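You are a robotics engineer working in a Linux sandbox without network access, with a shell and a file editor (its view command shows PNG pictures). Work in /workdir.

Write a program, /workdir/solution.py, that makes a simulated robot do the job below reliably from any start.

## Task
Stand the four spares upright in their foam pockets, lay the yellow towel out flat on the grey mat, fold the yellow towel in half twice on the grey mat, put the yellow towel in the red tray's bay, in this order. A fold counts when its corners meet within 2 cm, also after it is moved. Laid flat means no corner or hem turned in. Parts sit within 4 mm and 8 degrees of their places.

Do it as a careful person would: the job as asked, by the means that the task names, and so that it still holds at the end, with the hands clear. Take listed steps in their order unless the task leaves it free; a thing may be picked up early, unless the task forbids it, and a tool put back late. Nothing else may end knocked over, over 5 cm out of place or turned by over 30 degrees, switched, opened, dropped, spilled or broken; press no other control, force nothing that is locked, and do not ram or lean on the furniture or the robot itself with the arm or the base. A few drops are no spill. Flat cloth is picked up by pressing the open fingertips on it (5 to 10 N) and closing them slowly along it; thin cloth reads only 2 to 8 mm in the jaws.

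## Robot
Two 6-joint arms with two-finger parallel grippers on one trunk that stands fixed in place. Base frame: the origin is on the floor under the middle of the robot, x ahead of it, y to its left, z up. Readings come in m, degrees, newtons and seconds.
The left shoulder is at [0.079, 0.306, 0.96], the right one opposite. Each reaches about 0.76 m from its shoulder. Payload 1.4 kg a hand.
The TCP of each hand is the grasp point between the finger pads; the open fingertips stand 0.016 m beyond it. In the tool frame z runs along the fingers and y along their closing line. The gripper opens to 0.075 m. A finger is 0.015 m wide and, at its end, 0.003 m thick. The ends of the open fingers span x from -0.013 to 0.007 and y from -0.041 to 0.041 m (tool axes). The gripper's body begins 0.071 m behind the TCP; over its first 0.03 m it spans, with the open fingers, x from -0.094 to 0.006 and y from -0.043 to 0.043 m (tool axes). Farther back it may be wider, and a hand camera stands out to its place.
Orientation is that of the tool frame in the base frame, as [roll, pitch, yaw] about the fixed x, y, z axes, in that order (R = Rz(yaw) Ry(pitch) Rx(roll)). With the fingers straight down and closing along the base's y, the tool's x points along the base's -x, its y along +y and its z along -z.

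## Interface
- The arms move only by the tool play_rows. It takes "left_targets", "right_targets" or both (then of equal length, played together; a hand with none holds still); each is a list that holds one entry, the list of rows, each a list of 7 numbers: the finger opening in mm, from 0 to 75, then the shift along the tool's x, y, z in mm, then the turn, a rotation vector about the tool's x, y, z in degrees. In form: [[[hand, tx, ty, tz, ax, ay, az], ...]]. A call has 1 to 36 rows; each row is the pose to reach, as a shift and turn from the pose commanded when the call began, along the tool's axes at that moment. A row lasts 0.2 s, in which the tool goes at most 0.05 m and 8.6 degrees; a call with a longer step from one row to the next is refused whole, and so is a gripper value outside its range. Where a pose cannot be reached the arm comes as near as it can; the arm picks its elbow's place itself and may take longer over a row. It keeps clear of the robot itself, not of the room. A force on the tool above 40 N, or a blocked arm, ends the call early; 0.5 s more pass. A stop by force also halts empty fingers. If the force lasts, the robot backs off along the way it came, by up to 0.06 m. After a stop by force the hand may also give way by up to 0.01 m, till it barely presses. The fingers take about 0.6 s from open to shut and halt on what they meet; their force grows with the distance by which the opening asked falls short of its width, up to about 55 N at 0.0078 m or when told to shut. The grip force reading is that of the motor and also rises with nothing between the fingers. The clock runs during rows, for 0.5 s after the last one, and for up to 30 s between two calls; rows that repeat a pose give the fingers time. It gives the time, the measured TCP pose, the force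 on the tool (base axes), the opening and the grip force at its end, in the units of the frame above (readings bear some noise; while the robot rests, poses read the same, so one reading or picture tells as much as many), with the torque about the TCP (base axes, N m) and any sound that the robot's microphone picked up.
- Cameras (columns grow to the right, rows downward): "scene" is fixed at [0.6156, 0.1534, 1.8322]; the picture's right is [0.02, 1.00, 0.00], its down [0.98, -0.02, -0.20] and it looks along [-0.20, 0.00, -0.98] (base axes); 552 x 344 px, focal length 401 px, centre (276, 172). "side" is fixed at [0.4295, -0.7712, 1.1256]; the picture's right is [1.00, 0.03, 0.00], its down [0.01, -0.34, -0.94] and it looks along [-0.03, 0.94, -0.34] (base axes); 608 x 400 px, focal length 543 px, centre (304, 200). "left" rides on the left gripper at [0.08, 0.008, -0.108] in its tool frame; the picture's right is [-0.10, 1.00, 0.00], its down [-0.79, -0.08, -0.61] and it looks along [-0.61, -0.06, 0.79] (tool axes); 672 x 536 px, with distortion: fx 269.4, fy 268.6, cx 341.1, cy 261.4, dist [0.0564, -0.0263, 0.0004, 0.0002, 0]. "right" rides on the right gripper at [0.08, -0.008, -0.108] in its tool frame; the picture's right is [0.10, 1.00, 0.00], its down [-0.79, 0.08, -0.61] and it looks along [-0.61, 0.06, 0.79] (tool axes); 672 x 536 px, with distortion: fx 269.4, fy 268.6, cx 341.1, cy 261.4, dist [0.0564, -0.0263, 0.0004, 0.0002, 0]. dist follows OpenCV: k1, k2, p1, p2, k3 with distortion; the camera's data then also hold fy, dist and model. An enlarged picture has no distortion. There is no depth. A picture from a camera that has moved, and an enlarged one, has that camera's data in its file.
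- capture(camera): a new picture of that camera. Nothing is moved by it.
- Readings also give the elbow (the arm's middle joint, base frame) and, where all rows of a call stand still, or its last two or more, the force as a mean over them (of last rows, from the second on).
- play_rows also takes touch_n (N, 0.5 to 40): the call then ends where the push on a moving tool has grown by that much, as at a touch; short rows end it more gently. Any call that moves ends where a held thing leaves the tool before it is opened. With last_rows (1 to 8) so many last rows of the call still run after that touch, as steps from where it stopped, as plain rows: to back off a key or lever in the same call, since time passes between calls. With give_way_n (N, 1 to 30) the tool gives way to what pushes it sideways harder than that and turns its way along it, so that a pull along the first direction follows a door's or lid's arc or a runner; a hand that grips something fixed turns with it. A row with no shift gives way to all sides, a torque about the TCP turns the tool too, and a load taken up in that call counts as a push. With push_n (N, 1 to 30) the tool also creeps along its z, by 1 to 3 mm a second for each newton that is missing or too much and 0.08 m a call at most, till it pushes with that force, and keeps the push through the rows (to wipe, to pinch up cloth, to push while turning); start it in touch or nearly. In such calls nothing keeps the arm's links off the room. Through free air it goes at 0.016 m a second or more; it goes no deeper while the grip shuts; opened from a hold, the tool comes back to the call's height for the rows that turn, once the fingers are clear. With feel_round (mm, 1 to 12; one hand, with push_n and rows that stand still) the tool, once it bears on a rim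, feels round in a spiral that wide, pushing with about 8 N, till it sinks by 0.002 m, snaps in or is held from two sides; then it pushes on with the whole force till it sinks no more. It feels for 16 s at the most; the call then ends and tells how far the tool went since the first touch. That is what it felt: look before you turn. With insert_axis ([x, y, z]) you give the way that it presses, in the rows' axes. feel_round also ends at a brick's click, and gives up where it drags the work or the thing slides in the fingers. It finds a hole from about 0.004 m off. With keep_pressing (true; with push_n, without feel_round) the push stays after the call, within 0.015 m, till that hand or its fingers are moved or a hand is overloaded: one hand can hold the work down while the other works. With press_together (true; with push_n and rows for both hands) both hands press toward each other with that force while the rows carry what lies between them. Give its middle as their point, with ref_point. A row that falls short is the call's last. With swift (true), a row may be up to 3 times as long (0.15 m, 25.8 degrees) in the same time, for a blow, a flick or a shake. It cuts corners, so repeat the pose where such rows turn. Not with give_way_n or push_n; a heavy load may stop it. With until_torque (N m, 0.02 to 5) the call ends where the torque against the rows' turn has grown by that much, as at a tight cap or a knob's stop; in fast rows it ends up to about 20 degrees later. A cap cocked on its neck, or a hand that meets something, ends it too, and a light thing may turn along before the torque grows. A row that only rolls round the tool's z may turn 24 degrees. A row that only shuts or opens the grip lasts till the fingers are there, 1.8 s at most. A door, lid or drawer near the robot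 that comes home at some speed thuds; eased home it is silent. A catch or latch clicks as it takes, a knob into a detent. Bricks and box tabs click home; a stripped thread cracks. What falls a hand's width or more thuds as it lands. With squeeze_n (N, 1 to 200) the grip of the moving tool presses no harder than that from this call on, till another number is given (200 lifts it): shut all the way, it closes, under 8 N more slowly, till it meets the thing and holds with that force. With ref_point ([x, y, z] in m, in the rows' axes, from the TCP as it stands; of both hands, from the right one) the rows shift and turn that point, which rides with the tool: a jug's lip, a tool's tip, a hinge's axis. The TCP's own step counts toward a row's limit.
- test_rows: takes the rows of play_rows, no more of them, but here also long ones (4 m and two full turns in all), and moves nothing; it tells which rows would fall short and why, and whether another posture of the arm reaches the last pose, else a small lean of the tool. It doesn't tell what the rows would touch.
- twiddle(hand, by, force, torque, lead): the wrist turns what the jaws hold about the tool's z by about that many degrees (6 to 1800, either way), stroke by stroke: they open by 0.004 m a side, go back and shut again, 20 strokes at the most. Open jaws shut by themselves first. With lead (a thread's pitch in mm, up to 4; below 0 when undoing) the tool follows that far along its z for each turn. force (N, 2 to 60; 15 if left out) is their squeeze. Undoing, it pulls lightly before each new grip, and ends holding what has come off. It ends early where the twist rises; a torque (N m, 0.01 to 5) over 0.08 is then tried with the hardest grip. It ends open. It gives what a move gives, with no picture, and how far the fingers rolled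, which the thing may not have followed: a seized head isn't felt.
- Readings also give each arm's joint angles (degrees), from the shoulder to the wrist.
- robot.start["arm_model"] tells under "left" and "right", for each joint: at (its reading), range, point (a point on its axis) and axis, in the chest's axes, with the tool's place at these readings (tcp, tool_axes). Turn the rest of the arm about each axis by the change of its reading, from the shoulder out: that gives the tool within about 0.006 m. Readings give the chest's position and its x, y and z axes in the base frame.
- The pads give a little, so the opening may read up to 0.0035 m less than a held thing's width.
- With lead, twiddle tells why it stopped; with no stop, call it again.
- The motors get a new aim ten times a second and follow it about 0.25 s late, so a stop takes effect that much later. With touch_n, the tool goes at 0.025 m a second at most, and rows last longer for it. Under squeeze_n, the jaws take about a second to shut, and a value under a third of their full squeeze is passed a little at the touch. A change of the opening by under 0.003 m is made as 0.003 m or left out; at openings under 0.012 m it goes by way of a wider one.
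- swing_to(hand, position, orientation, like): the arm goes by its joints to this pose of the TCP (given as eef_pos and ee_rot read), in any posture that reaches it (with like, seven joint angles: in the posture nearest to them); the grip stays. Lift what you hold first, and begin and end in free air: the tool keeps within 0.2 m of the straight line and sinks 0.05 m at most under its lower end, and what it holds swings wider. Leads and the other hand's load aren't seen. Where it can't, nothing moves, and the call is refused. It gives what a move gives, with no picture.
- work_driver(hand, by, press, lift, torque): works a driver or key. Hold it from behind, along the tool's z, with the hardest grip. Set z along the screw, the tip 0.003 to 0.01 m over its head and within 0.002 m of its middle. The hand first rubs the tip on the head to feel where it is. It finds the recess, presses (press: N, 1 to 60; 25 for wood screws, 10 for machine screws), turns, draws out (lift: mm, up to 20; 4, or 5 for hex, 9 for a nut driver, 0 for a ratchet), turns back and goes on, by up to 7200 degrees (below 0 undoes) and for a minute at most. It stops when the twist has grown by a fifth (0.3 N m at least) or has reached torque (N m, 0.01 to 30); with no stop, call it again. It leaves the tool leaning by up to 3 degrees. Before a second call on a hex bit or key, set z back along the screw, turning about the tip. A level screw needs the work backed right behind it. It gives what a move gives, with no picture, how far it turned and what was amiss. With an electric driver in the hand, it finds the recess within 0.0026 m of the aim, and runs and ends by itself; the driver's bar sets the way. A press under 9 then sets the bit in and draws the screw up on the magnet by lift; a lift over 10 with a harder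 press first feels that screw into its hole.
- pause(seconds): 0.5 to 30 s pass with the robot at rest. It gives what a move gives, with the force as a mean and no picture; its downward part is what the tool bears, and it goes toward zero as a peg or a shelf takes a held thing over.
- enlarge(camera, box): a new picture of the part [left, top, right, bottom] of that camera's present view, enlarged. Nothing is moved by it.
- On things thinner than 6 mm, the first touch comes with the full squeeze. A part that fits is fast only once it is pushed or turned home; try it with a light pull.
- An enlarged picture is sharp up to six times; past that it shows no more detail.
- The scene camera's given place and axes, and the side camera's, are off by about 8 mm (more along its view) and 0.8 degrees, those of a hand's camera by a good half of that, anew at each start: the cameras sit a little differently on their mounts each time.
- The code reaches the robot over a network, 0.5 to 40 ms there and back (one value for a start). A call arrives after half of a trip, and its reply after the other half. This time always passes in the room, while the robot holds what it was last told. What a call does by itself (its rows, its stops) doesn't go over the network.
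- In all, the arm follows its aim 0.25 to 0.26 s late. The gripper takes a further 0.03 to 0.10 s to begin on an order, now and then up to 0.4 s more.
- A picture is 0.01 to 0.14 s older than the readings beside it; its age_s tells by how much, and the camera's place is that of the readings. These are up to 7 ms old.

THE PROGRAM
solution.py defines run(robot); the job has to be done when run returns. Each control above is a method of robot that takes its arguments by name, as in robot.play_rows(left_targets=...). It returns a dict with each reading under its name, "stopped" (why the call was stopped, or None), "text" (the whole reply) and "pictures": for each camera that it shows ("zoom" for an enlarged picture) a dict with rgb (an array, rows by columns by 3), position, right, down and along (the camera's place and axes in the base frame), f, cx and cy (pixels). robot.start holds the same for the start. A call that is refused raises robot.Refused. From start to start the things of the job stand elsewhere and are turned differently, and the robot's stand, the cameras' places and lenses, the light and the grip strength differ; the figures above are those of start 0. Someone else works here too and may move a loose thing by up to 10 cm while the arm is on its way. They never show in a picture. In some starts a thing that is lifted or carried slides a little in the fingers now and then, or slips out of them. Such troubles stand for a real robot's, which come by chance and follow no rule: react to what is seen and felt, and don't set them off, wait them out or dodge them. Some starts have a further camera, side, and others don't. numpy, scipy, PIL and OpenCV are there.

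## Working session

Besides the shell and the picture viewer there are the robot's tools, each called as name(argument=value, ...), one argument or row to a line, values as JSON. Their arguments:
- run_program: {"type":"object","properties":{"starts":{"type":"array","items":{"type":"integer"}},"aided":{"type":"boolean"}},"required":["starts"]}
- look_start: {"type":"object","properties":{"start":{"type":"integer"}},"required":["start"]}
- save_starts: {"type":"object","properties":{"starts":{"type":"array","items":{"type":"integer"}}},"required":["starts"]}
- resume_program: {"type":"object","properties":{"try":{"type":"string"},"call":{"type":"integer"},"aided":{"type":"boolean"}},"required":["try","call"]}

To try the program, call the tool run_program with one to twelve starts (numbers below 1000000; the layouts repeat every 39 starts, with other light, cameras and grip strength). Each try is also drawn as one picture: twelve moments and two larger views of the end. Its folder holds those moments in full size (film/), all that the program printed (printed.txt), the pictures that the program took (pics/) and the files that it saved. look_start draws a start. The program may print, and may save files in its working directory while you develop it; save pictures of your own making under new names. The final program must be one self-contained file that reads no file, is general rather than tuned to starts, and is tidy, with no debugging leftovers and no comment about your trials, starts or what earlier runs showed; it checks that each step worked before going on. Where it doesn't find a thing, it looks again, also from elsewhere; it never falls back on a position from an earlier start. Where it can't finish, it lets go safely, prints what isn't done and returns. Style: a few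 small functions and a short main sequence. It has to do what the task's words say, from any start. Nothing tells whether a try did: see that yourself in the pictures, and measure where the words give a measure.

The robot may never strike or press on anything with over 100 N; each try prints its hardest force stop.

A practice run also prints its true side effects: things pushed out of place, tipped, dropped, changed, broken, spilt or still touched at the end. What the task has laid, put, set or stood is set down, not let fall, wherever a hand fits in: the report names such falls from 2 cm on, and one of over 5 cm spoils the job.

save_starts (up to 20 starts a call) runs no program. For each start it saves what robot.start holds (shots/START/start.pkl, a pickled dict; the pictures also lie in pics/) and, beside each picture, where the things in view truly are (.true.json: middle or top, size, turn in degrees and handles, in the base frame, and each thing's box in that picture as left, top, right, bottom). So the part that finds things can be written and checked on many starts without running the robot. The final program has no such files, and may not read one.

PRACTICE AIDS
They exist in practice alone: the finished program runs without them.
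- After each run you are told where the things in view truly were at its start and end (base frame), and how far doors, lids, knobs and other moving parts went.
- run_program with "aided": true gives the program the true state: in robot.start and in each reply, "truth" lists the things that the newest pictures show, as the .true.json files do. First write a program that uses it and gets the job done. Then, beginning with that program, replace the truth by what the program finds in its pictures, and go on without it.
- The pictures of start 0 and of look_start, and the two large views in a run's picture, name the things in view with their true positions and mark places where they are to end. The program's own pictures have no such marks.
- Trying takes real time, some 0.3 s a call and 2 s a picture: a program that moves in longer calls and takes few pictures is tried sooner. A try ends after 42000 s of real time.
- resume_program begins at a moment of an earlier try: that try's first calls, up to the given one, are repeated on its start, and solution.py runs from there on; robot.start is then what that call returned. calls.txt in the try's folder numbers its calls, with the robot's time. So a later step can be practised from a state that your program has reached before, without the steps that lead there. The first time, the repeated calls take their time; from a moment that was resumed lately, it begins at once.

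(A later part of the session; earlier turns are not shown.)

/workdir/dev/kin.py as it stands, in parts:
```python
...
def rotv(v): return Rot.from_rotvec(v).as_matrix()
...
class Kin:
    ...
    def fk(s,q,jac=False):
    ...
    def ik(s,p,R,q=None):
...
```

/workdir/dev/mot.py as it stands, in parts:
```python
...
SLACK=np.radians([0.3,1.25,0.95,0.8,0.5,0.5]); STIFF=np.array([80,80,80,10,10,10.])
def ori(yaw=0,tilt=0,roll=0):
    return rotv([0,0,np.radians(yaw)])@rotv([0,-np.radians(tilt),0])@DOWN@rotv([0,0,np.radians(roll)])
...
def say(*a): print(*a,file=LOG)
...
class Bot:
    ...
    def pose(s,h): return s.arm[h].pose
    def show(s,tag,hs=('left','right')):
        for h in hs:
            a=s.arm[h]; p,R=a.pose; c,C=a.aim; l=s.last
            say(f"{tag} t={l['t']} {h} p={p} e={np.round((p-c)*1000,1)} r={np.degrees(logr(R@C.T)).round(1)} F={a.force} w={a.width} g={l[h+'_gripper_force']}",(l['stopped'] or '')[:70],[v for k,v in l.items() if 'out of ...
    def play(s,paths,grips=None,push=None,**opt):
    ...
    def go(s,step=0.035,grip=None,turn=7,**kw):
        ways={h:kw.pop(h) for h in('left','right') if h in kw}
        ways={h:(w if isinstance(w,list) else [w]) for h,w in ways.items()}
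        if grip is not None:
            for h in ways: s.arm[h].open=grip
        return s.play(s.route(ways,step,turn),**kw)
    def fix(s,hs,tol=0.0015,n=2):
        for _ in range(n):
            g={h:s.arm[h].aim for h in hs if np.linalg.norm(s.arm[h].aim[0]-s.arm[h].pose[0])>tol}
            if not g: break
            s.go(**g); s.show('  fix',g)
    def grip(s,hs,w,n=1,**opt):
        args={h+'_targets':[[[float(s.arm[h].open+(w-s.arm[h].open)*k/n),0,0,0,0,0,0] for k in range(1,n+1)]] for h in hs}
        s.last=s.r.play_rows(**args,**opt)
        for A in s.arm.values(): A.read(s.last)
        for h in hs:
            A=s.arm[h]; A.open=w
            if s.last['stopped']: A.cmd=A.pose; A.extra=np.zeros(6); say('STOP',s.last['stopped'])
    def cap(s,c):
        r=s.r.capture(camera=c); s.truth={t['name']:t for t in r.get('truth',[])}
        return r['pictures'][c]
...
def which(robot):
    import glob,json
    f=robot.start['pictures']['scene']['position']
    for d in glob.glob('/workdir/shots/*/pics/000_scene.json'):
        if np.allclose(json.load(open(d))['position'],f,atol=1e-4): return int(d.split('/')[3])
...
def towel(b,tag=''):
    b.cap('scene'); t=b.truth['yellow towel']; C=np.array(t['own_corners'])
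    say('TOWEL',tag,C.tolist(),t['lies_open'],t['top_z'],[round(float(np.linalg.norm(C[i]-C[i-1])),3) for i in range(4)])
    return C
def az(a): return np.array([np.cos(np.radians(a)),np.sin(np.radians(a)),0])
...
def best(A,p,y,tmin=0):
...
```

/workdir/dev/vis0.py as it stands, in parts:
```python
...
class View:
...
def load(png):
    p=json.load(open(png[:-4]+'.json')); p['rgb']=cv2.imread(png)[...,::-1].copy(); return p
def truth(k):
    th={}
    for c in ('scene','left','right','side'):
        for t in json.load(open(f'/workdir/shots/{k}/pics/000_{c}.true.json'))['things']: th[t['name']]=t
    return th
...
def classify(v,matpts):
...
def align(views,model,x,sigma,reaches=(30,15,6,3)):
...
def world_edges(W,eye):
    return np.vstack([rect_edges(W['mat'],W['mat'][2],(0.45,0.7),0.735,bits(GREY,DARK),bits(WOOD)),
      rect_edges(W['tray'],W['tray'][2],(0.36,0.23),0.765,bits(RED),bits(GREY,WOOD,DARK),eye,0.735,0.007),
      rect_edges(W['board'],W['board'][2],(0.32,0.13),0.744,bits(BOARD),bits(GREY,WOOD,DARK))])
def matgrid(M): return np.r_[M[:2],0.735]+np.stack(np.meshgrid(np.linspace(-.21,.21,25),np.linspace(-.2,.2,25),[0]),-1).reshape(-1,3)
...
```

```bash
cd /workdir; cat dev/vis0.py; cat solution.py; cat mont.py
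```

```text
import numpy as np, cv2, json, pickle
from scipy import ndimage as ndi
from kin import rotv, logr
class View:
    def __init__(s,pic):
        s.rgb=pic['rgb']; s.pos=np.array(pic['position'],float)
        u,_,v=np.linalg.svd(np.c_[pic['right'],pic['down'],pic['along']]); s.R=u@v
        s.f=np.array([pic['f'],pic.get('fy',pic['f'])]); s.c=np.array([pic['cx'],pic['cy']])-0.5
        s.dist=np.array(pic.get('dist',np.zeros(5)),float)
        s.log=np.log(cv2.GaussianBlur(s.rgb.astype(np.float32),(0,0),0.8)+4)
    def project(s,X,pose=None):
        pos,R=pose or (s.pos,s.R)
        P=(np.asarray(X,float)-pos)@R; z=np.maximum(P[...,2:],1e-3); n=np.clip(P[...,:2]/z,-2,2)
        x,y=n[...,0],n[...,1]; r=np.minimum(x*x+y*y,2.8); k1,k2,p1,p2,_=s.dist; g=1+k1*r+k2*r*r
        return np.stack([x*g+2*p1*x*y+p2*(r+2*x*x),y*g+p1*(r+2*y*y)+2*p2*x*y],-1)*s.f+s.c
    def rays(s,uv):
        K=np.array([[s.f[0],0,s.c[0]],[0,s.f[1],s.c[1]],[0,0,1]])
        n=cv2.undistortPoints(np.asarray(uv,float).reshape(-1,1,2),K,s.dist).reshape(-1,2)
        return np.c_[n,np.ones(len(n))]@s.R.T
    def ground(s,uv,z):
        d=s.rays(uv); return s.pos+d*((z-s.pos[2])/d[:,2])[:,None]
    def sample(s,uv,img=None):
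        img=s.log if img is None else img
        u=np.asarray(uv,np.float32); sh=u.shape[:-1]; u=u.reshape(-1,sh[-1] if len(sh)>1 else 1,2)
        return cv2.remap(img,u[...,0],u[...,1],cv2.INTER_LINEAR,borderMode=cv2.BORDER_REPLICATE).reshape(sh+img.shape[2:])
    def inside(s,uv,m=0):
        return (uv[...,0]>m)&(uv[...,1]>m)&(uv[...,0]<s.rgb.shape[1]-1-m)&(uv[...,1]<s.rgb.shape[0]-1-m)
def load(png):
    p=json.load(open(png[:-4]+'.json')); p['rgb']=cv2.imread(png)[...,::-1].copy(); return p
def truth(k):
    th={}
    for c in ('scene','left','right','side'):
        for t in json.load(open(f'/workdir/shots/{k}/pics/000_{c}.true.json'))['things']: th[t['name']]=t
    return th
GREY,DARK,WHITE,WOOD,RED,BOARD,YELLOW,GREEN,BLUE=range(9)
def classify(v,matpts):
    uv=v.project(matpts); uv=uv[v.inside(uv)]
    f=np.dstack([v.log[...,0]-v.log[...,1],v.log[...,2]-v.log[...,1],v.log[...,1]])
    s=v.sample(uv,f); s=s[(np.abs(s[:,0]+0.06)<0.15)&(s[:,1]>-0.08)&(s[:,1]<0.4)]
    if len(s)>10:
        s=s[s[:,2]>np.percentile(s[:,2],90)-0.45]; ref=np.median(s,0)
    else: ref=np.array([-0.05,0.08,4.9])
    v.ref=ref; v.feat=f=f-ref.astype(np.float32); a,b,l=f[...,0],f[...,1],f[...,2]
    v.label=np.select([(a>0.5)&(b>-0.6),(b<-0.6)&(a>0.05),(a<-0.4)&(b<-0.15),(b>0.18)&(a<-0.13),(a<-0.07)&(b<-0.05),(b<-0.15)&(a>0.04),l<-0.6,l>0.25],[RED,YELLOW,GREEN,BLUE,BOARD,WOOD,DARK,WHITE],GREY).astype(np.uint8)
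    return v
def find_edges(v,uv,n,inner,outer,reach):
    s=np.arange(-reach-4,reach+5); P=uv[:,None]+s[None,:,None]*n[:,None]
    I=np.clip(np.rint(P),0,np.array(v.rgb.shape[1::-1])-1).astype(int); lab=1<<v.label[I[...,1],I[...,0]].astype(int)
    ok=v.inside(P,1); A=((lab&inner[:,None])>0)&ok; B=((lab&outer[:,None])>0)&ok
    col=v.sample(P,v.rgb.astype(np.float32)); g=np.zeros(lab.shape); g[:,1:-1]=np.linalg.norm(col[:,2:]-col[:,:-2],axis=2)
    good=np.zeros(lab.shape,bool); good[:,4:-4]=A[:,1:-7]&A[:,2:-6]&B[:,6:-2]&B[:,7:-1]
    sc=good*g/(1+(s/(0.7*reach+1))**2); k=np.clip(sc.argmax(1),1,len(s)-2); i=np.arange(len(k))
    g0,g1,g2=g[i,k-1],g[i,k],g[i,k+1]; d=np.clip(0.5*(g0-g2)/np.minimum(g0-2*g1+g2,-1e-3),-1,1)
    return s[k]+d,sc[i,k]>3
def bits(*c): return sum(1<<x for x in c)
def rect_edges(c,yaw,size,z,inner,outer,eye=None,zlow=None,step=0.01):
    ex=np.array([np.cos(yaw),np.sin(yaw),0]); ey=np.array([-ex[1],ex[0],0]); out=[]
    for n,t,h,w in((ex,ey,size[0]/2,size[1]/2),(-ex,-ey,size[0]/2,size[1]/2),(ey,-ex,size[1]/2,size[0]/2),(-ey,ex,size[1]/2,size[0]/2)):
        m=np.r_[c[:2],z]+n*h
        if zlow is not None and (eye-m)@n>0: m[2]=zlow
        s=np.linspace(-w+0.004,w-0.004,int(2*w/step)); out.append(np.c_[m+s[:,None]*t,np.tile(np.r_[t,inner,outer],(len(s),1))])
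    return np.vstack(out)
def align(views,model,x,sigma,reaches=(30,15,6,3)):
    x0=x=np.array(x,float); sigma=np.asarray(sigma,float)
    for reach in reaches:
        data=[]; ref=x.copy()
        for k,v in enumerate(views):
            pose,E=model(k,x,ref); uv=v.project(E[:,:3],pose); t=v.project(E[:,:3]+1e-3*E[:,3:6],pose)-uv
            n=np.c_[-t[:,1],t[:,0]]/np.linalg.norm(t,axis=1)[:,None].clip(1e-9)
            vis=v.inside(uv,-reach)&((E[:,:3]-pose[0])@pose[1][:,2]>0.02)
            d,ok=find_edges(v,uv,n,E[:,6].astype(int),E[:,7].astype(int),reach); ok&=vis
            data.append((ok,n[ok],uv[ok]+n[ok]*d[ok,None]))
        def res(x):
            out=[]
            for k,(v,(ok,n,tg)) in enumerate(zip(views,data)):
                pose,E=model(k,x,ref); out.append(((v.project(E[ok,:3],pose)-tg)*n).sum(1))
            return np.concatenate(out)
        r=res(x); J=np.stack([(res(x+np.eye(len(x))[i]*1e-5)-r)/1e-5 for i in range(len(x))],1); dx=np.zeros(len(x))
        for sc in (0.5,0.35,0.25,0.18,0.18):
            e=r+J@dx; c=max(0.6,reach*sc); w=1/(1+(e/c)**2)**2/(c*c*4)
            H=J.T@(J*w[:,None])+np.diag(sigma**-2); dx-=np.linalg.solve(H,J.T@(w*e)+(x+dx-x0)/sigma**2)
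        x=x+dx; e=r+J@dx
    return x,np.linalg.inv(H),e
ANY=511
def world_edges(W,eye):
    return np.vstack([rect_edges(W['mat'],W['mat'][2],(0.45,0.7),0.735,bits(GREY,DARK),bits(WOOD)),
      rect_edges(W['tray'],W['tray'][2],(0.36,0.23),0.765,bits(RED),bits(GREY,WOOD,DARK),eye,0.735,0.007),
      rect_edges(W['board'],W['board'][2],(0.32,0.13),0.744,bits(BOARD),bits(GREY,WOOD,DARK))])
def matgrid(M): return np.r_[M[:2],0.735]+np.stack(np.meshgrid(np.linspace(-.21,.21,25),np.linspace(-.2,.2,25),[0]),-1).reshape(-1,3)
PAL=np.array([[128,128,128],[30,30,30],[255,255,255],[130,180,220],[0,0,255],[150,200,120],[0,220,255],[0,160,0],[255,60,0]],np.uint8)
def draw(v,pose,E,lab=False):
    im=PAL[v.label].copy() if lab else v.rgb[...,::-1].copy()
    for u in v.project(E[((E[:,:3]-pose[0])@pose[1][:,2]>0.02),:3],pose): cv2.circle(im,(int(u[0]*16),int(u[1]*16)),16,(255,0,255),-1,cv2.LINE_AA,4)
    return im
import sys; sys.path.insert(0,'/workdir/dev')
from mot import *
def run(robot):
    b=Bot(robot); T=dict(b.truth); k=which(robot)
    t0=time.time(); L,Rr=b.arm['left'],b.arm['right']
    C=np.array(T['yellow towel']['own_corners']); M=np.array(T['grey mat']['top'])
    b.go(left=([0.25,0.42,0.92],ori(0,10)),right=([0.30,-0.1,0.90],ori(30,5)))
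    off,yd,w,f={9:([-0.012,0.024,0],95,30,5),12:([-0.014,0.019,0],95,22,5),19:([-0.016,0.016,0],45,26,5),1:([-0.013,0.028,0],95,40,5),
              3:([-0.017,0.017,0],135,26,5),4:([-0.012,0.024,0],95,30,2)}[k]
    p=C[2]+off
    pinch(b,{'right':(p,best(Rr,p,az(yd)))},w,force=f,n=2)
    b.go(right=(Rr.aim[0]+[0,0,0.03],None)); b.show('lift',['right']); b.cap('right')
    if Rr.width<0.0008: return
    if k in (9,4):
        b.go(right=([M[0]-0.03,0.08,1.18],ori(45,60))); b.show('up'); b.cap('side'); towel(b); b.cap('right')
        b.go(left=([0.25,0.32,0.98],ori(-65,50)));b.cap('left')
        b.go(left=([0.25,0.45,0.95],ori(0,10)))
        b.go(right=[([M[0]-0.03,0.24,1.15],ori(55,65)),([M[0]-0.03,-0.06,0.77],ori(35,10))]); b.cap('side'); towel(b); b.zoom([M[0]-0.03,0.1,0.735],0.22)
    else:
        C=towel(b)
        pinch(b,{'left':(C[3]+[-0.004,-0.010,0],ori(-20,0))},25,force=0,z=0.750,n=1)
        b.go(left=(L.aim[0]+[0,0,0.06],None)); b.show('lift',['left']); b.cap('left'); towel(b)
        y=M[1]-0.02; x=M[0]+0.1
        b.go(left=([x,y+0.115,1.06],ori(-20,50)),right=([x,y-0.115,1.06],ori(30,50))); b.show('up'); b.cap('side'); towel(b); b.cap('left');b.cap('right')
        b.go(left=([x,y+0.13,1.06],None),right=([x,y-0.13,1.06],None)); b.show('up'); towel(b)
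        x=M[0]-0.17
        b.go(left=([x,y+0.13,0.765],ori(-20,10)),right=([x,y-0.13,0.765],ori(30,10))); b.show('down'); b.cap('side'); towel(b); b.zoom([x+0.15,y,0.735],0.22)
    say(time.time()-t0)
import cv2,sys,numpy as np
def mont(ims,cols,scale=1.0):
    h=max(i.shape[0] for i in ims); w=max(i.shape[1] for i in ims)
    rows=(len(ims)+cols-1)//cols
    o=np.zeros((rows*h,cols*w,3),np.uint8)
    for k,i in enumerate(ims):
        o[(k//cols)*h:(k//cols)*h+i.shape[0],(k%cols)*w:(k%cols)*w+i.shape[1]]=i
    if scale!=1: o=cv2.resize(o,None,fx=scale,fy=scale,interpolation=cv2.INTER_AREA if scale<1 else cv2.INTER_CUBIC)
    return o
if __name__=='__main__':
    out=sys.argv[1]; cols=int(sys.argv[2]); sc=float(sys.argv[3])
    ims=[]
    for f in sys.argv[4:]:
        i=cv2.imread(f); cv2.putText(i,f[-28:],(3,14),0,0.45,(0,0,255),1); ims.append(i)
    cv2.imwrite(out,mont(ims,cols,sc))
```

View /workdir/start0/pics/000_scene.png

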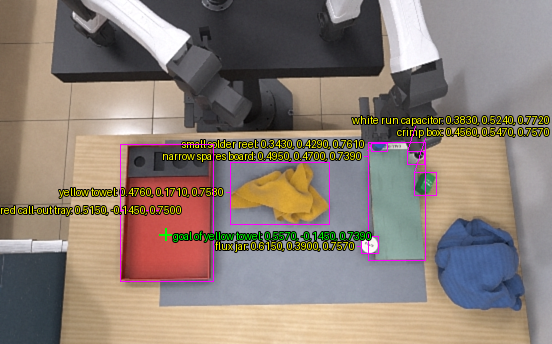

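```bash
cd /workdir; ls runs/008_start9/pics runs/004_start0/pics; cat runs/004_start0/printed.txt | cut -c1-260 | head -40; cat runs/008_start9/log.txt | cut -c1-220; python -c "
import json;print(json.dumps([t for t in json.load(open('shots/0/pics/000_scene.true.json'))['things'] if 'towel' in t['name'] or 'bay' in t['name']],indent=0)[:2500].replace('\n',''))"
```

```text
runs/004_start0/pics:
000_left.json
000_left.png
000_right.json
000_right.png
000_scene.json
000_scene.png
000_side.json
000_side.png
002_right.json
002_right.png
004_right.json
004_right.png
007_right.json
007_right.png
008_side.json
008_side.png
011_right.json
011_right.png
013_right.json
013_right.png
014_side.json
014_side.png
016_left.json
016_left.png
019_left.json
019_left.png
021_left.json
021_left.png
023_left.json
023_left.png
024_side.json
024_side.png
027_side.json
027_side.png
028_scene.json
028_scene.png
029_left.json
029_left.png
030_right.json
030_right.png

runs/008_start9/pics:
000_left.json
000_left.png
000_right.json
000_right.png
000_scene.json
000_scene.png
000_side.json
000_side.png
007_right.json
007_right.png
010_right.json
010_right.png
above t=2.2 right p=[0.4969 0.0316 0.8239] e=[-7.1 -4.4  5.9] r=[-0.6  0.7 -2.1] F=[-4.6, -4.3, -1.3] w=0.075 g=0.0 stop=None
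above2 t=3.1 right p=[0.5034 0.036  0.7868] e=[-0.6 -0.  13.8] r=[-0.4 -0.1 -0.3] F=[0.4, 0.7, 0.8] w=0.04 g=0.1 stop=None
touch t=5.7 right p=[0.5085 0.041  0.7593] e=[0. 0. 0.] r=[0. 0. 0.] F=[-0.6, -0.3, 3.4] w=0.04 g=0.0 stop=stopped in row 2 (right hand): the force on the tool changed by as much as was asked; the commanded pose now lies on the row's line, as far along as the 
t: 5.7
left_eef_pos: [0.3109, 0.3945, 0.9524]
left_ee_rot: [179.3, 0.3, 178.9]
left_force: [0.8, -0.1, -0.2]
left_wrist_torque: [0.01, 0.0, -0.01]
left_grip_width: 0.075
left_gripper_force: 0.1
left_joint angles: [-17.3, 8.0, 0.0, 102.2, 69.3, 90.6, -18.4]
left_elbow: [0.1139, 0.317, 1.2211]
right_eef_pos: [0.5085, 0.041, 0.7593]
right_ee_rot: [-179.8, 21.7, -145.1]
right_force: [-0.6, -0.3, 3.4]
right_wrist_torque: [0.09, 0.01, 0.01]
right_grip_width: 0.04
right_gripper_force: 0.0
right_joint angles: [37.4, 70.3, 0.0, 44.9, 43.1, 91.1, 2.3]
right_elbow: [0.2731, -0.1371, 1.0489]
right joints allow a turn about the tool's z of: [110.0, -120.0]
chest position: [-0.0, -0.0, 0.96]
chest axes: [[1.0, 0.0, 0.0001], [0.0, 1.0, 0.0], [-0.0001, 0.0, 1.0]]
stopped in row 2 (right hand): the force on the tool changed by as much as was asked; the commanded pose now lies on the row's line, as far along as the tool got
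pinch t=13.4 right p=[0.5322 0.0622 0.7575] e=[23.7 21.2 -1.8] r=[ 3.2 -2.9  0.1] F=[-7.0, -5.3, 7.5] w=0.0018 g=54.2 stop=None
t: 13.4
left_eef_pos: [0.3109, 0.3945, 0.9524]
left_ee_rot: [179.3, 0.3, 178.9]
left_force: [-0.9, -0.2, 0.7]
left_mean force: [-0.11, -0.07, -0.03]
left_wrist_torque: [-0.02, -0.03, 0.0]
left_grip_width: 0.075
left_gripper_force: 0.1
left_joint angles: [-17.3, 8.0, 0.0, 102.2, 69.3, 90.6, -18.4]
left_elbow: [0.1139, 0.317, 1.2211]
right_eef_pos: [0.5322, 0.0622, 0.7575]
right_ee_rot: [179.1, 25.9, -145.4]
right_force: [-7.0, -5.3, 7.5]
right_mean force: [-5.8, -4.25, 5.44]
right_wrist_torque: [0.04, 0.03, 0.01]
best right [ 0.35  -0.005  0.738] tilt 0 roll 37
over t=3.4 right p=[ 0.3458 -0.0112  0.7688] e=[-4.2 -6.2 -2.2] r=[-1.1  0.9  0.3] F=[1.5 0.4 0.6] w=0.0304 g=0.1  
  fix t=4.2 right p=[ 0.3523 -0.0031  0.7703] e=[ 2.3  1.9 -0.7] r=[ 0.4 -0.6  0.1] F=[-1.5 -2.7  1. ] w=0.0304 g=0.0  
down t=5.2 right p=[ 0.3494 -0.0051  0.7573] e=[-0.6 -0.1  1.3] r=[ 0.2  0.  -0.1] F=[ 0.2 -0.7  6.6] w=0.0304 g=0.0  
press t=6.1 right p=[ 0.3492 -0.0051  0.7568] e=[-0.8 -0.1  0.8] r=[-0.3  0.2  0.1] F=[-2.1 -3.3  6.1] w=0.0304 g=0.0  
shut t=7.9 right p=[ 0.3497 -0.0036  0.756 ] e=[-0.3  1.4  0. ] r=[-0.1  0.3  0.2] F=[-1.96 -1.94  6.21] w=0.0 g=40.0  
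lift t=8.8 right p=[ 0.3507 -0.0062  0.7822] e=[ 0.7 -1.2 -3.8] r=[-0.2 -0.1 -0.2] F=[-0.4 -0.3 -1.8] w=0.0 g=40.2  
[{"name": "yellow towel","centre": [0.476,0.171,0.758],"corners": [[0.515,0.287,0.741],[0.397,0.236,0.745],[0.478,0.024,0.743],[0.512,0.021,0.738]],"top_z": 0.808,"own_corners": [[0.492,0.258,0.738],[0.549,0.165,0.739],[0.512,0.021,0.738],[0.528,0.234,0.765]],"lies_open": 0.26,"box": [230,162,329,224]},{"name": "red tray's bay","top": [0.557,-0.145,0.739],"size": [0.22,0.266],"yaw": -90.0}]
```

```bash
cd /workdir; cat dev/an3.py; python - <<'E'
import sys; sys.path.insert(0,'dev')
from vis0 import *
for k in range(26):
    T=truth(k); print(k,T['grey mat']['top'][:2],end=' | ')
print()
T=truth(0)
for n,t in T.items(): print(n,{a:b for a,b in t.items() if a not in('name','box')})
E
```

```text
from vis0 import *
import sys; sys.path.insert(0,'..')
from mont import mont
from kin import *
np.set_printoptions(linewidth=200,suppress=True,precision=1)
ims=[]; D=[]
for k in [0,1,5,9,14,17,2,3,4,6,7,8]:
    T=truth(k); M=np.array(T['grey mat']['top']); B=T['narrow spares board']
    W={'mat':np.r_[M[:2],0],'tray':np.r_[M[:2]+[-0.025,-0.33],0],'board':np.r_[B['centre'][:2],np.radians(B['yaw']+90)]}
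    v=classify(View(load(f'../shots/{k}/pics/000_scene.png')),matgrid(M))
    def model(i,x,ref): 
        W2=dict(W,board=W['board']+x[6:]); return (v.pos+x[:3],rotv(x[3:6])@v.R),world_edges(W2,v.pos)
    x,cov,e=align([v],model,np.zeros(9),[.01]*3+[.02]*3+[.0005,.0005,.01],(12,6,3,3)); W['board']=W['board']+x[6:]
    print(k,'scene',x[:3]*1000,np.degrees(x[3:6]),x[6:8]*1000,np.degrees(x[8]).round(2),len(e),np.median(np.abs(e)).round(2))
    L=pickle.load(open(f'../runs/006_start{k}/log.pkl','rb'))
    for h in('left','right'):
      for en in L:
        if not en['pics']: continue
        v=classify(View(en['pics'][h]),matgrid(M)); r=en['rep']
        p=np.array(r[h+'_eef_pos']); R=Rot.from_euler('xyz',r[h+'_ee_rot'],degrees=True).as_matrix()
        E=world_edges(W,v.pos)
        def model(i,x,ref):
            Q=rotv(x[3:]); return (p+x[:3]+Q@(v.pos-p),Q@v.R),E
        x,cov,e=align([v],model,np.zeros(6),[.01]*3+[.06]*3,(36,24,12,6,3))
        D.append(dict(k=k,h=h,x=x,cov=cov,p=p,R=R,q=np.radians(r[h+'_joint angles'])[[0,1,3,4,5,6]],n=len(e),e=np.median(np.abs(e))))
        if k in(0,5): print('  ',h,'tool d',R.T@x[:3]*1000,'rot',np.degrees(R.T@x[3:]),'base d',x[:3]*1000,'sd',np.sqrt(np.diag(cov))[:3]*1000,len(e),np.median(np.abs(e)).round(2),np.degrees(D[-1]['q']).round())
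        if k in(0,5,14) and len([d for d in D if d['k']==k and d['h']==h])==2: ims.append(draw(v,model(0,x,x)[0],E,True))
pickle.dump(D,open('poses.pkl','wb'))
cv2.imwrite('../v/a.png',mont(ims,3,0.7))
0 [0.54, 0.185] | 1 [0.49, 0.135] | 2 [0.49, 0.235] | 3 [0.49, 0.135] | 4 [0.49, 0.135] | 5 [0.44, 0.185] | 6 [0.44, 0.185] | 7 [0.54, 0.185] | 8 [0.49, 0.135] | 9 [0.39, 0.135] | 10 [0.54, 0.135] | 11 [0.44, 0.185] | 12 [0.39, 0.135] | 13 [0.54, 0.085] | 14 [0.39, 0.235] | 15 [0.54, 0.185] | 16 [0.44, 0.185] | 17 [0.54, 0.085] | 18 [0.49, 0.185] | 19 [0.39, 0.135] | 20 [0.49, 0.135] | 21 [0.49, 0.185] | 22 [0.49, 0.135] | 23 [0.49, 0.135] | 24 [0.44, 0.185] | 25 [0.49, 0.135] | 
small solder reel {'centre': [0.343, 0.429, 0.761], 'size': [0.036, 0.036, 0.034], 'yaw': 60.0, 'tilt': 0, 'foot_top_z': [0.744, 0.778]}
flux jar {'centre': [0.615, 0.39, 0.757], 'size': [0.042, 0.042, 0.034], 'yaw': 69.0, 'tilt': 16, 'foot_top_z': [0.733, 0.781]}
crimp box {'centre': [0.456, 0.547, 0.757], 'size': [0.028, 0.052, 0.032], 'yaw': -122.0, 'tilt': 16, 'foot_top_z': [0.735, 0.78]}
white run capacitor {'centre': [0.383, 0.524, 0.772], 'size': [0.03, 0.03, 0.056], 'yaw': 54.0, 'tilt': 0, 'foot_top_z': [0.744, 0.8]}
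yellow towel {'centre': [0.476, 0.171, 0.758], 'corners': [[0.515, 0.287, 0.741], [0.397, 0.236, 0.745], [0.478, 0.024, 0.743], [0.512, 0.021, 0.738]], 'top_z': 0.808, 'own_corners': [[0.492, 0.258, 0.738], [0.549, 0.165, 0.739], [0.512, 0.021, 0.738], [0.528, 0.234, 0.765]], 'lies_open': 0.26}
grey mat {'top': [0.54, 0.185, 0.735], 'size': [0.7, 0.45], 'yaw': -90.0}
red tray's bay {'top': [0.557, -0.145, 0.739], 'size': [0.22, 0.266], 'yaw': -90.0}
narrow spares board {'centre': [0.495, 0.47, 0.739], 'size': [0.13, 0.32, 0.009], 'yaw': -90.0, 'tilt': 0, 'foot_top_z': [0.735, 0.744]}
red call-out tray {'centre': [0.515, -0.145, 0.75], 'size': [0.23, 0.36, 0.03], 'yaw': -90.0, 'tilt': 0, 'foot_top_z': [0.735, 0.765]}
```

```bash
cd /workdir; python mont.py v/a.png 2 1.0 runs/008_start9/pics/007_right.png runs/008_start9/pics/010_right.png runs/004_start0/pics/004_right.png runs/004_start0/pics/007_right.png
```

```text
(no output)
```

View /workdir/v/a.png

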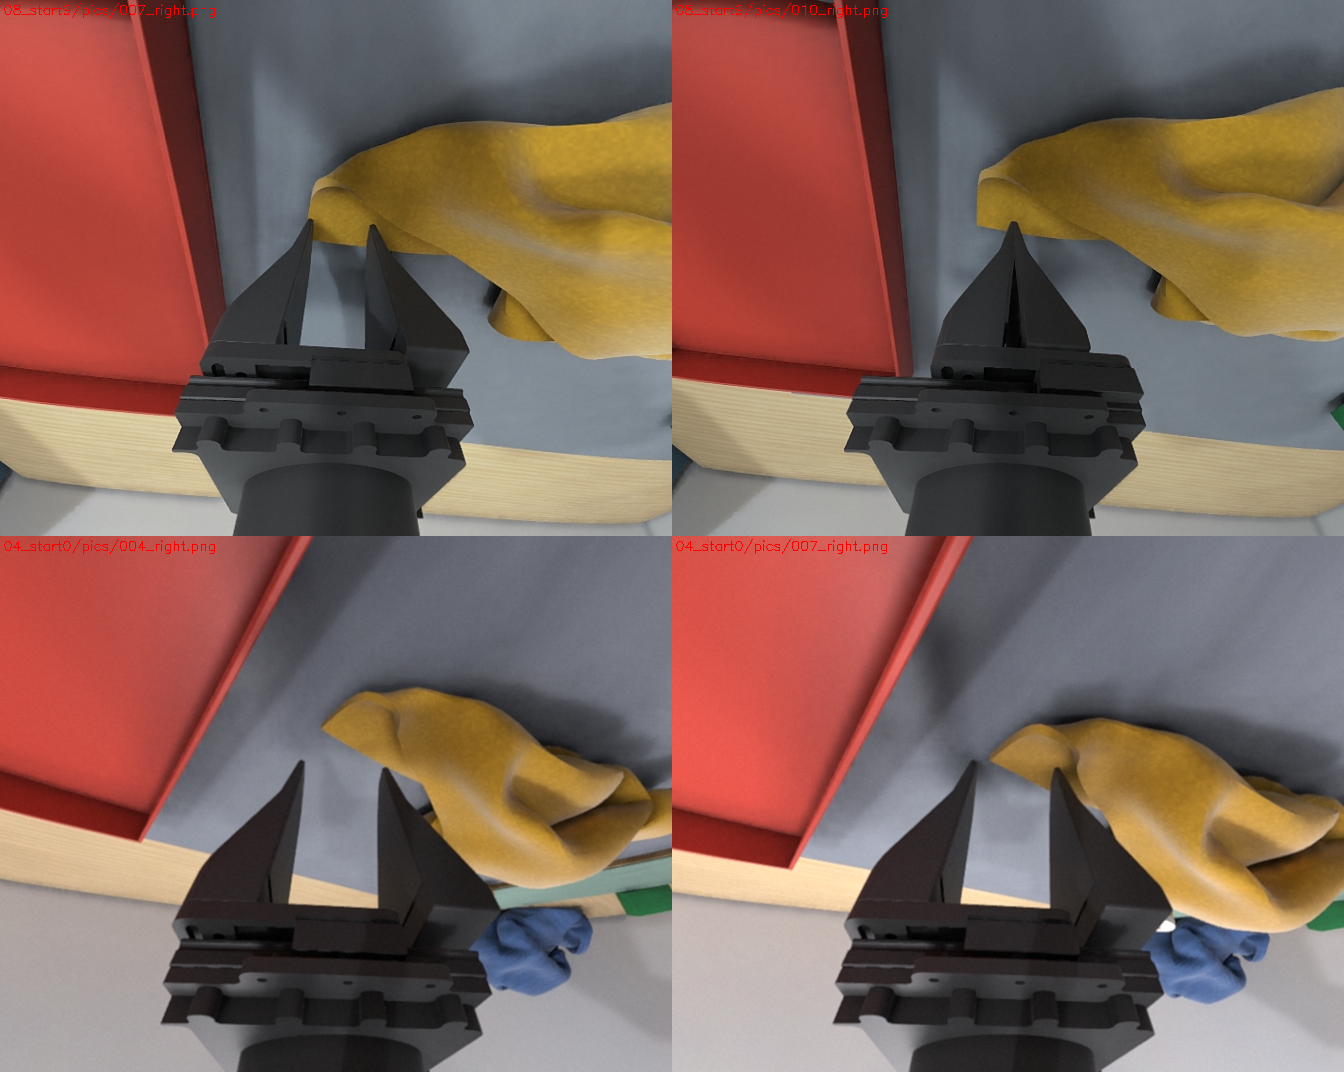

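```bash
cd /workdir; cat >> dev/mot.py <<'E'
from vis0 import View,classify,matgrid,world_edges,align,truth as saved_truth
def world(b):
    T=b.truth0; M=np.array(T['grey mat']['top']); B=T['narrow spares board']
    return {'mat':np.r_[M[:2],0],'tray':np.r_[M[:2]+[-0.025,-0.33],0],'board':np.r_[B['centre'][:2],np.radians(B['yaw']+90)]}
def locate(b,h,W):
    v=classify(View(b.cap(h)),matgrid(W['mat'])); p,R=b.arm[h].pose; E=world_edges(W,v.pos)
    def model(i,x,ref):
        Q=rotv(x[3:]); return (p+x[:3]+Q@(v.pos-p),Q@v.R),E
    x,cov,e=align([v],model,np.zeros(6),[.01]*3+[.06]*3,(36,24,12,6,3))
    say('LOC',h,np.round(x[:3]*1000,1),np.degrees(x[3:]).round(1),'sd',np.round(np.sqrt(np.diag(cov))[:3]*1000,1),len(e))
    b.arm[h].off=x
    return x
def asread(A,p,R):
    x=getattr(A,'off',np.zeros(6)); return np.asarray(p)-x[:3],rotv(-x[3:])@R
def resync(A):
    lag=A.ik(*A.cmd,A.q)[0]-A.q-A.bias; c=np.clip(lag,-1.2*SLACK,1.2*SLACK)
    say('resync',np.degrees(lag).round(1)); A.cmd=A.fk(A.q+c+A.bias)
def pinch2(b,W,goals,w=70,force=8,n=12,mode='push',z=0.737,pics=False,**opt):
    hs=list(goals); T={h:(np.r_[p[:2],z]-R[:,2]*0.016,R) for h,(p,R) in goals.items()}
    at=lambda dz:{h:asread(b.arm[h],p+[0,0,dz],R) for h,(p,R) in T.items()}
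    b.go(**at(0.045),grip=w); b.show('over',hs)
    for h in hs: locate(b,h,W)
    b.go(**at(0.014),step=0.02); b.fix(hs,0.002,1)
    for h in hs: locate(b,h,W)
    b.go(**at(0.001),step=0.007); b.show('down',hs)
    if mode=='push':
        b.grip(hs,w,4,push_n=force); b.show('press',hs)
        opt['push_n']=force
    else:
        b.play({h:[b.arm[h].aim]*2 for h in hs},push={h:np.array([[0,0,-force/2],[0,0,-force]]) for h in hs}); b.show('press',hs)
    for h in hs: locate(b,h,W); say('torque',b.last.get(h+'_wrist_torque'))
    if pics:
        for ww in (w*0.67,w*0.33):
            b.grip(hs,ww,n//3,**opt); b.show('part',hs); [b.cap(h) for h in hs]
        b.grip(hs,0,n//3,**opt)
    else: b.grip(hs,0,n,**opt)
    b.show('shut',hs)
    if b.last['stopped']: b.grip(hs,0,1); b.show('shut2',hs)
    [b.cap(h) for h in hs]
    for h in hs: resync(b.arm[h]) if mode=='push' else None
    b.go(**{h:(b.arm[h].pose[0]+[0,0,0.035],None) for h in hs},step=0.02); b.show('lift',hs); [b.cap(h) for h in hs]
    for h in hs: resync(b.arm[h])
    return all(b.arm[h].width>0.0008 for h in hs)
E
cat > solution.py <<'E'
import sys; sys.path.insert(0,'/workdir/dev')
from mot import *
def run(robot):
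    b=Bot(robot); b.truth0=T=dict(b.truth); k=which(robot); W=world(b)
    L,Rr=b.arm['left'],b.arm['right']
    C=np.array(T['yellow towel']['own_corners']); M=np.array(T['grey mat']['top'])
    b.go(left=([0.25,0.42,0.92],ori(0,10)),right=([0.30,-0.1,0.90],ori(30,5)))
    # offset y, opening, force, rows, mode, lean
    oy,w,f,n,mode,lean={9:(0.043,70,8,12,'push',0),12:(0.034,52,8,12,'push',0),19:(0.043,70,6,12,'pos',0),14:(0.020,60,8,12,'push',0),
       5:(0.020,60,8,12,'push',3),6:(0.012,40,8,12,'push',4),11:(0.020,60,6,12,'pos',3),16:(0.034,52,6,30,'pos',0),24:(0.012,40,6,12,'pos',10),
       1:(0.0,70,8,12,'push',3),3:(0.043,70,10,30,'push',0),4:(0.020,60,3,12,'pos',20)}[k]
    p=C[2]+[-0.010-0.1*oy,oy,0]
    R=best(Rr,p,az(95)); R=rotv(az(5)*np.radians(lean))@R
    ok=pinch2(b,W,{'right':(p,R)},w,f,n,mode,pics=True,z=0.737+np.radians(lean)*w/2000*(lean>0)-0.002*(lean>0))
    say('RESULT',k,(oy,w,f,n,mode,lean),ok,Rr.width)
    towel(b)
E
```

```text
(no output)
```

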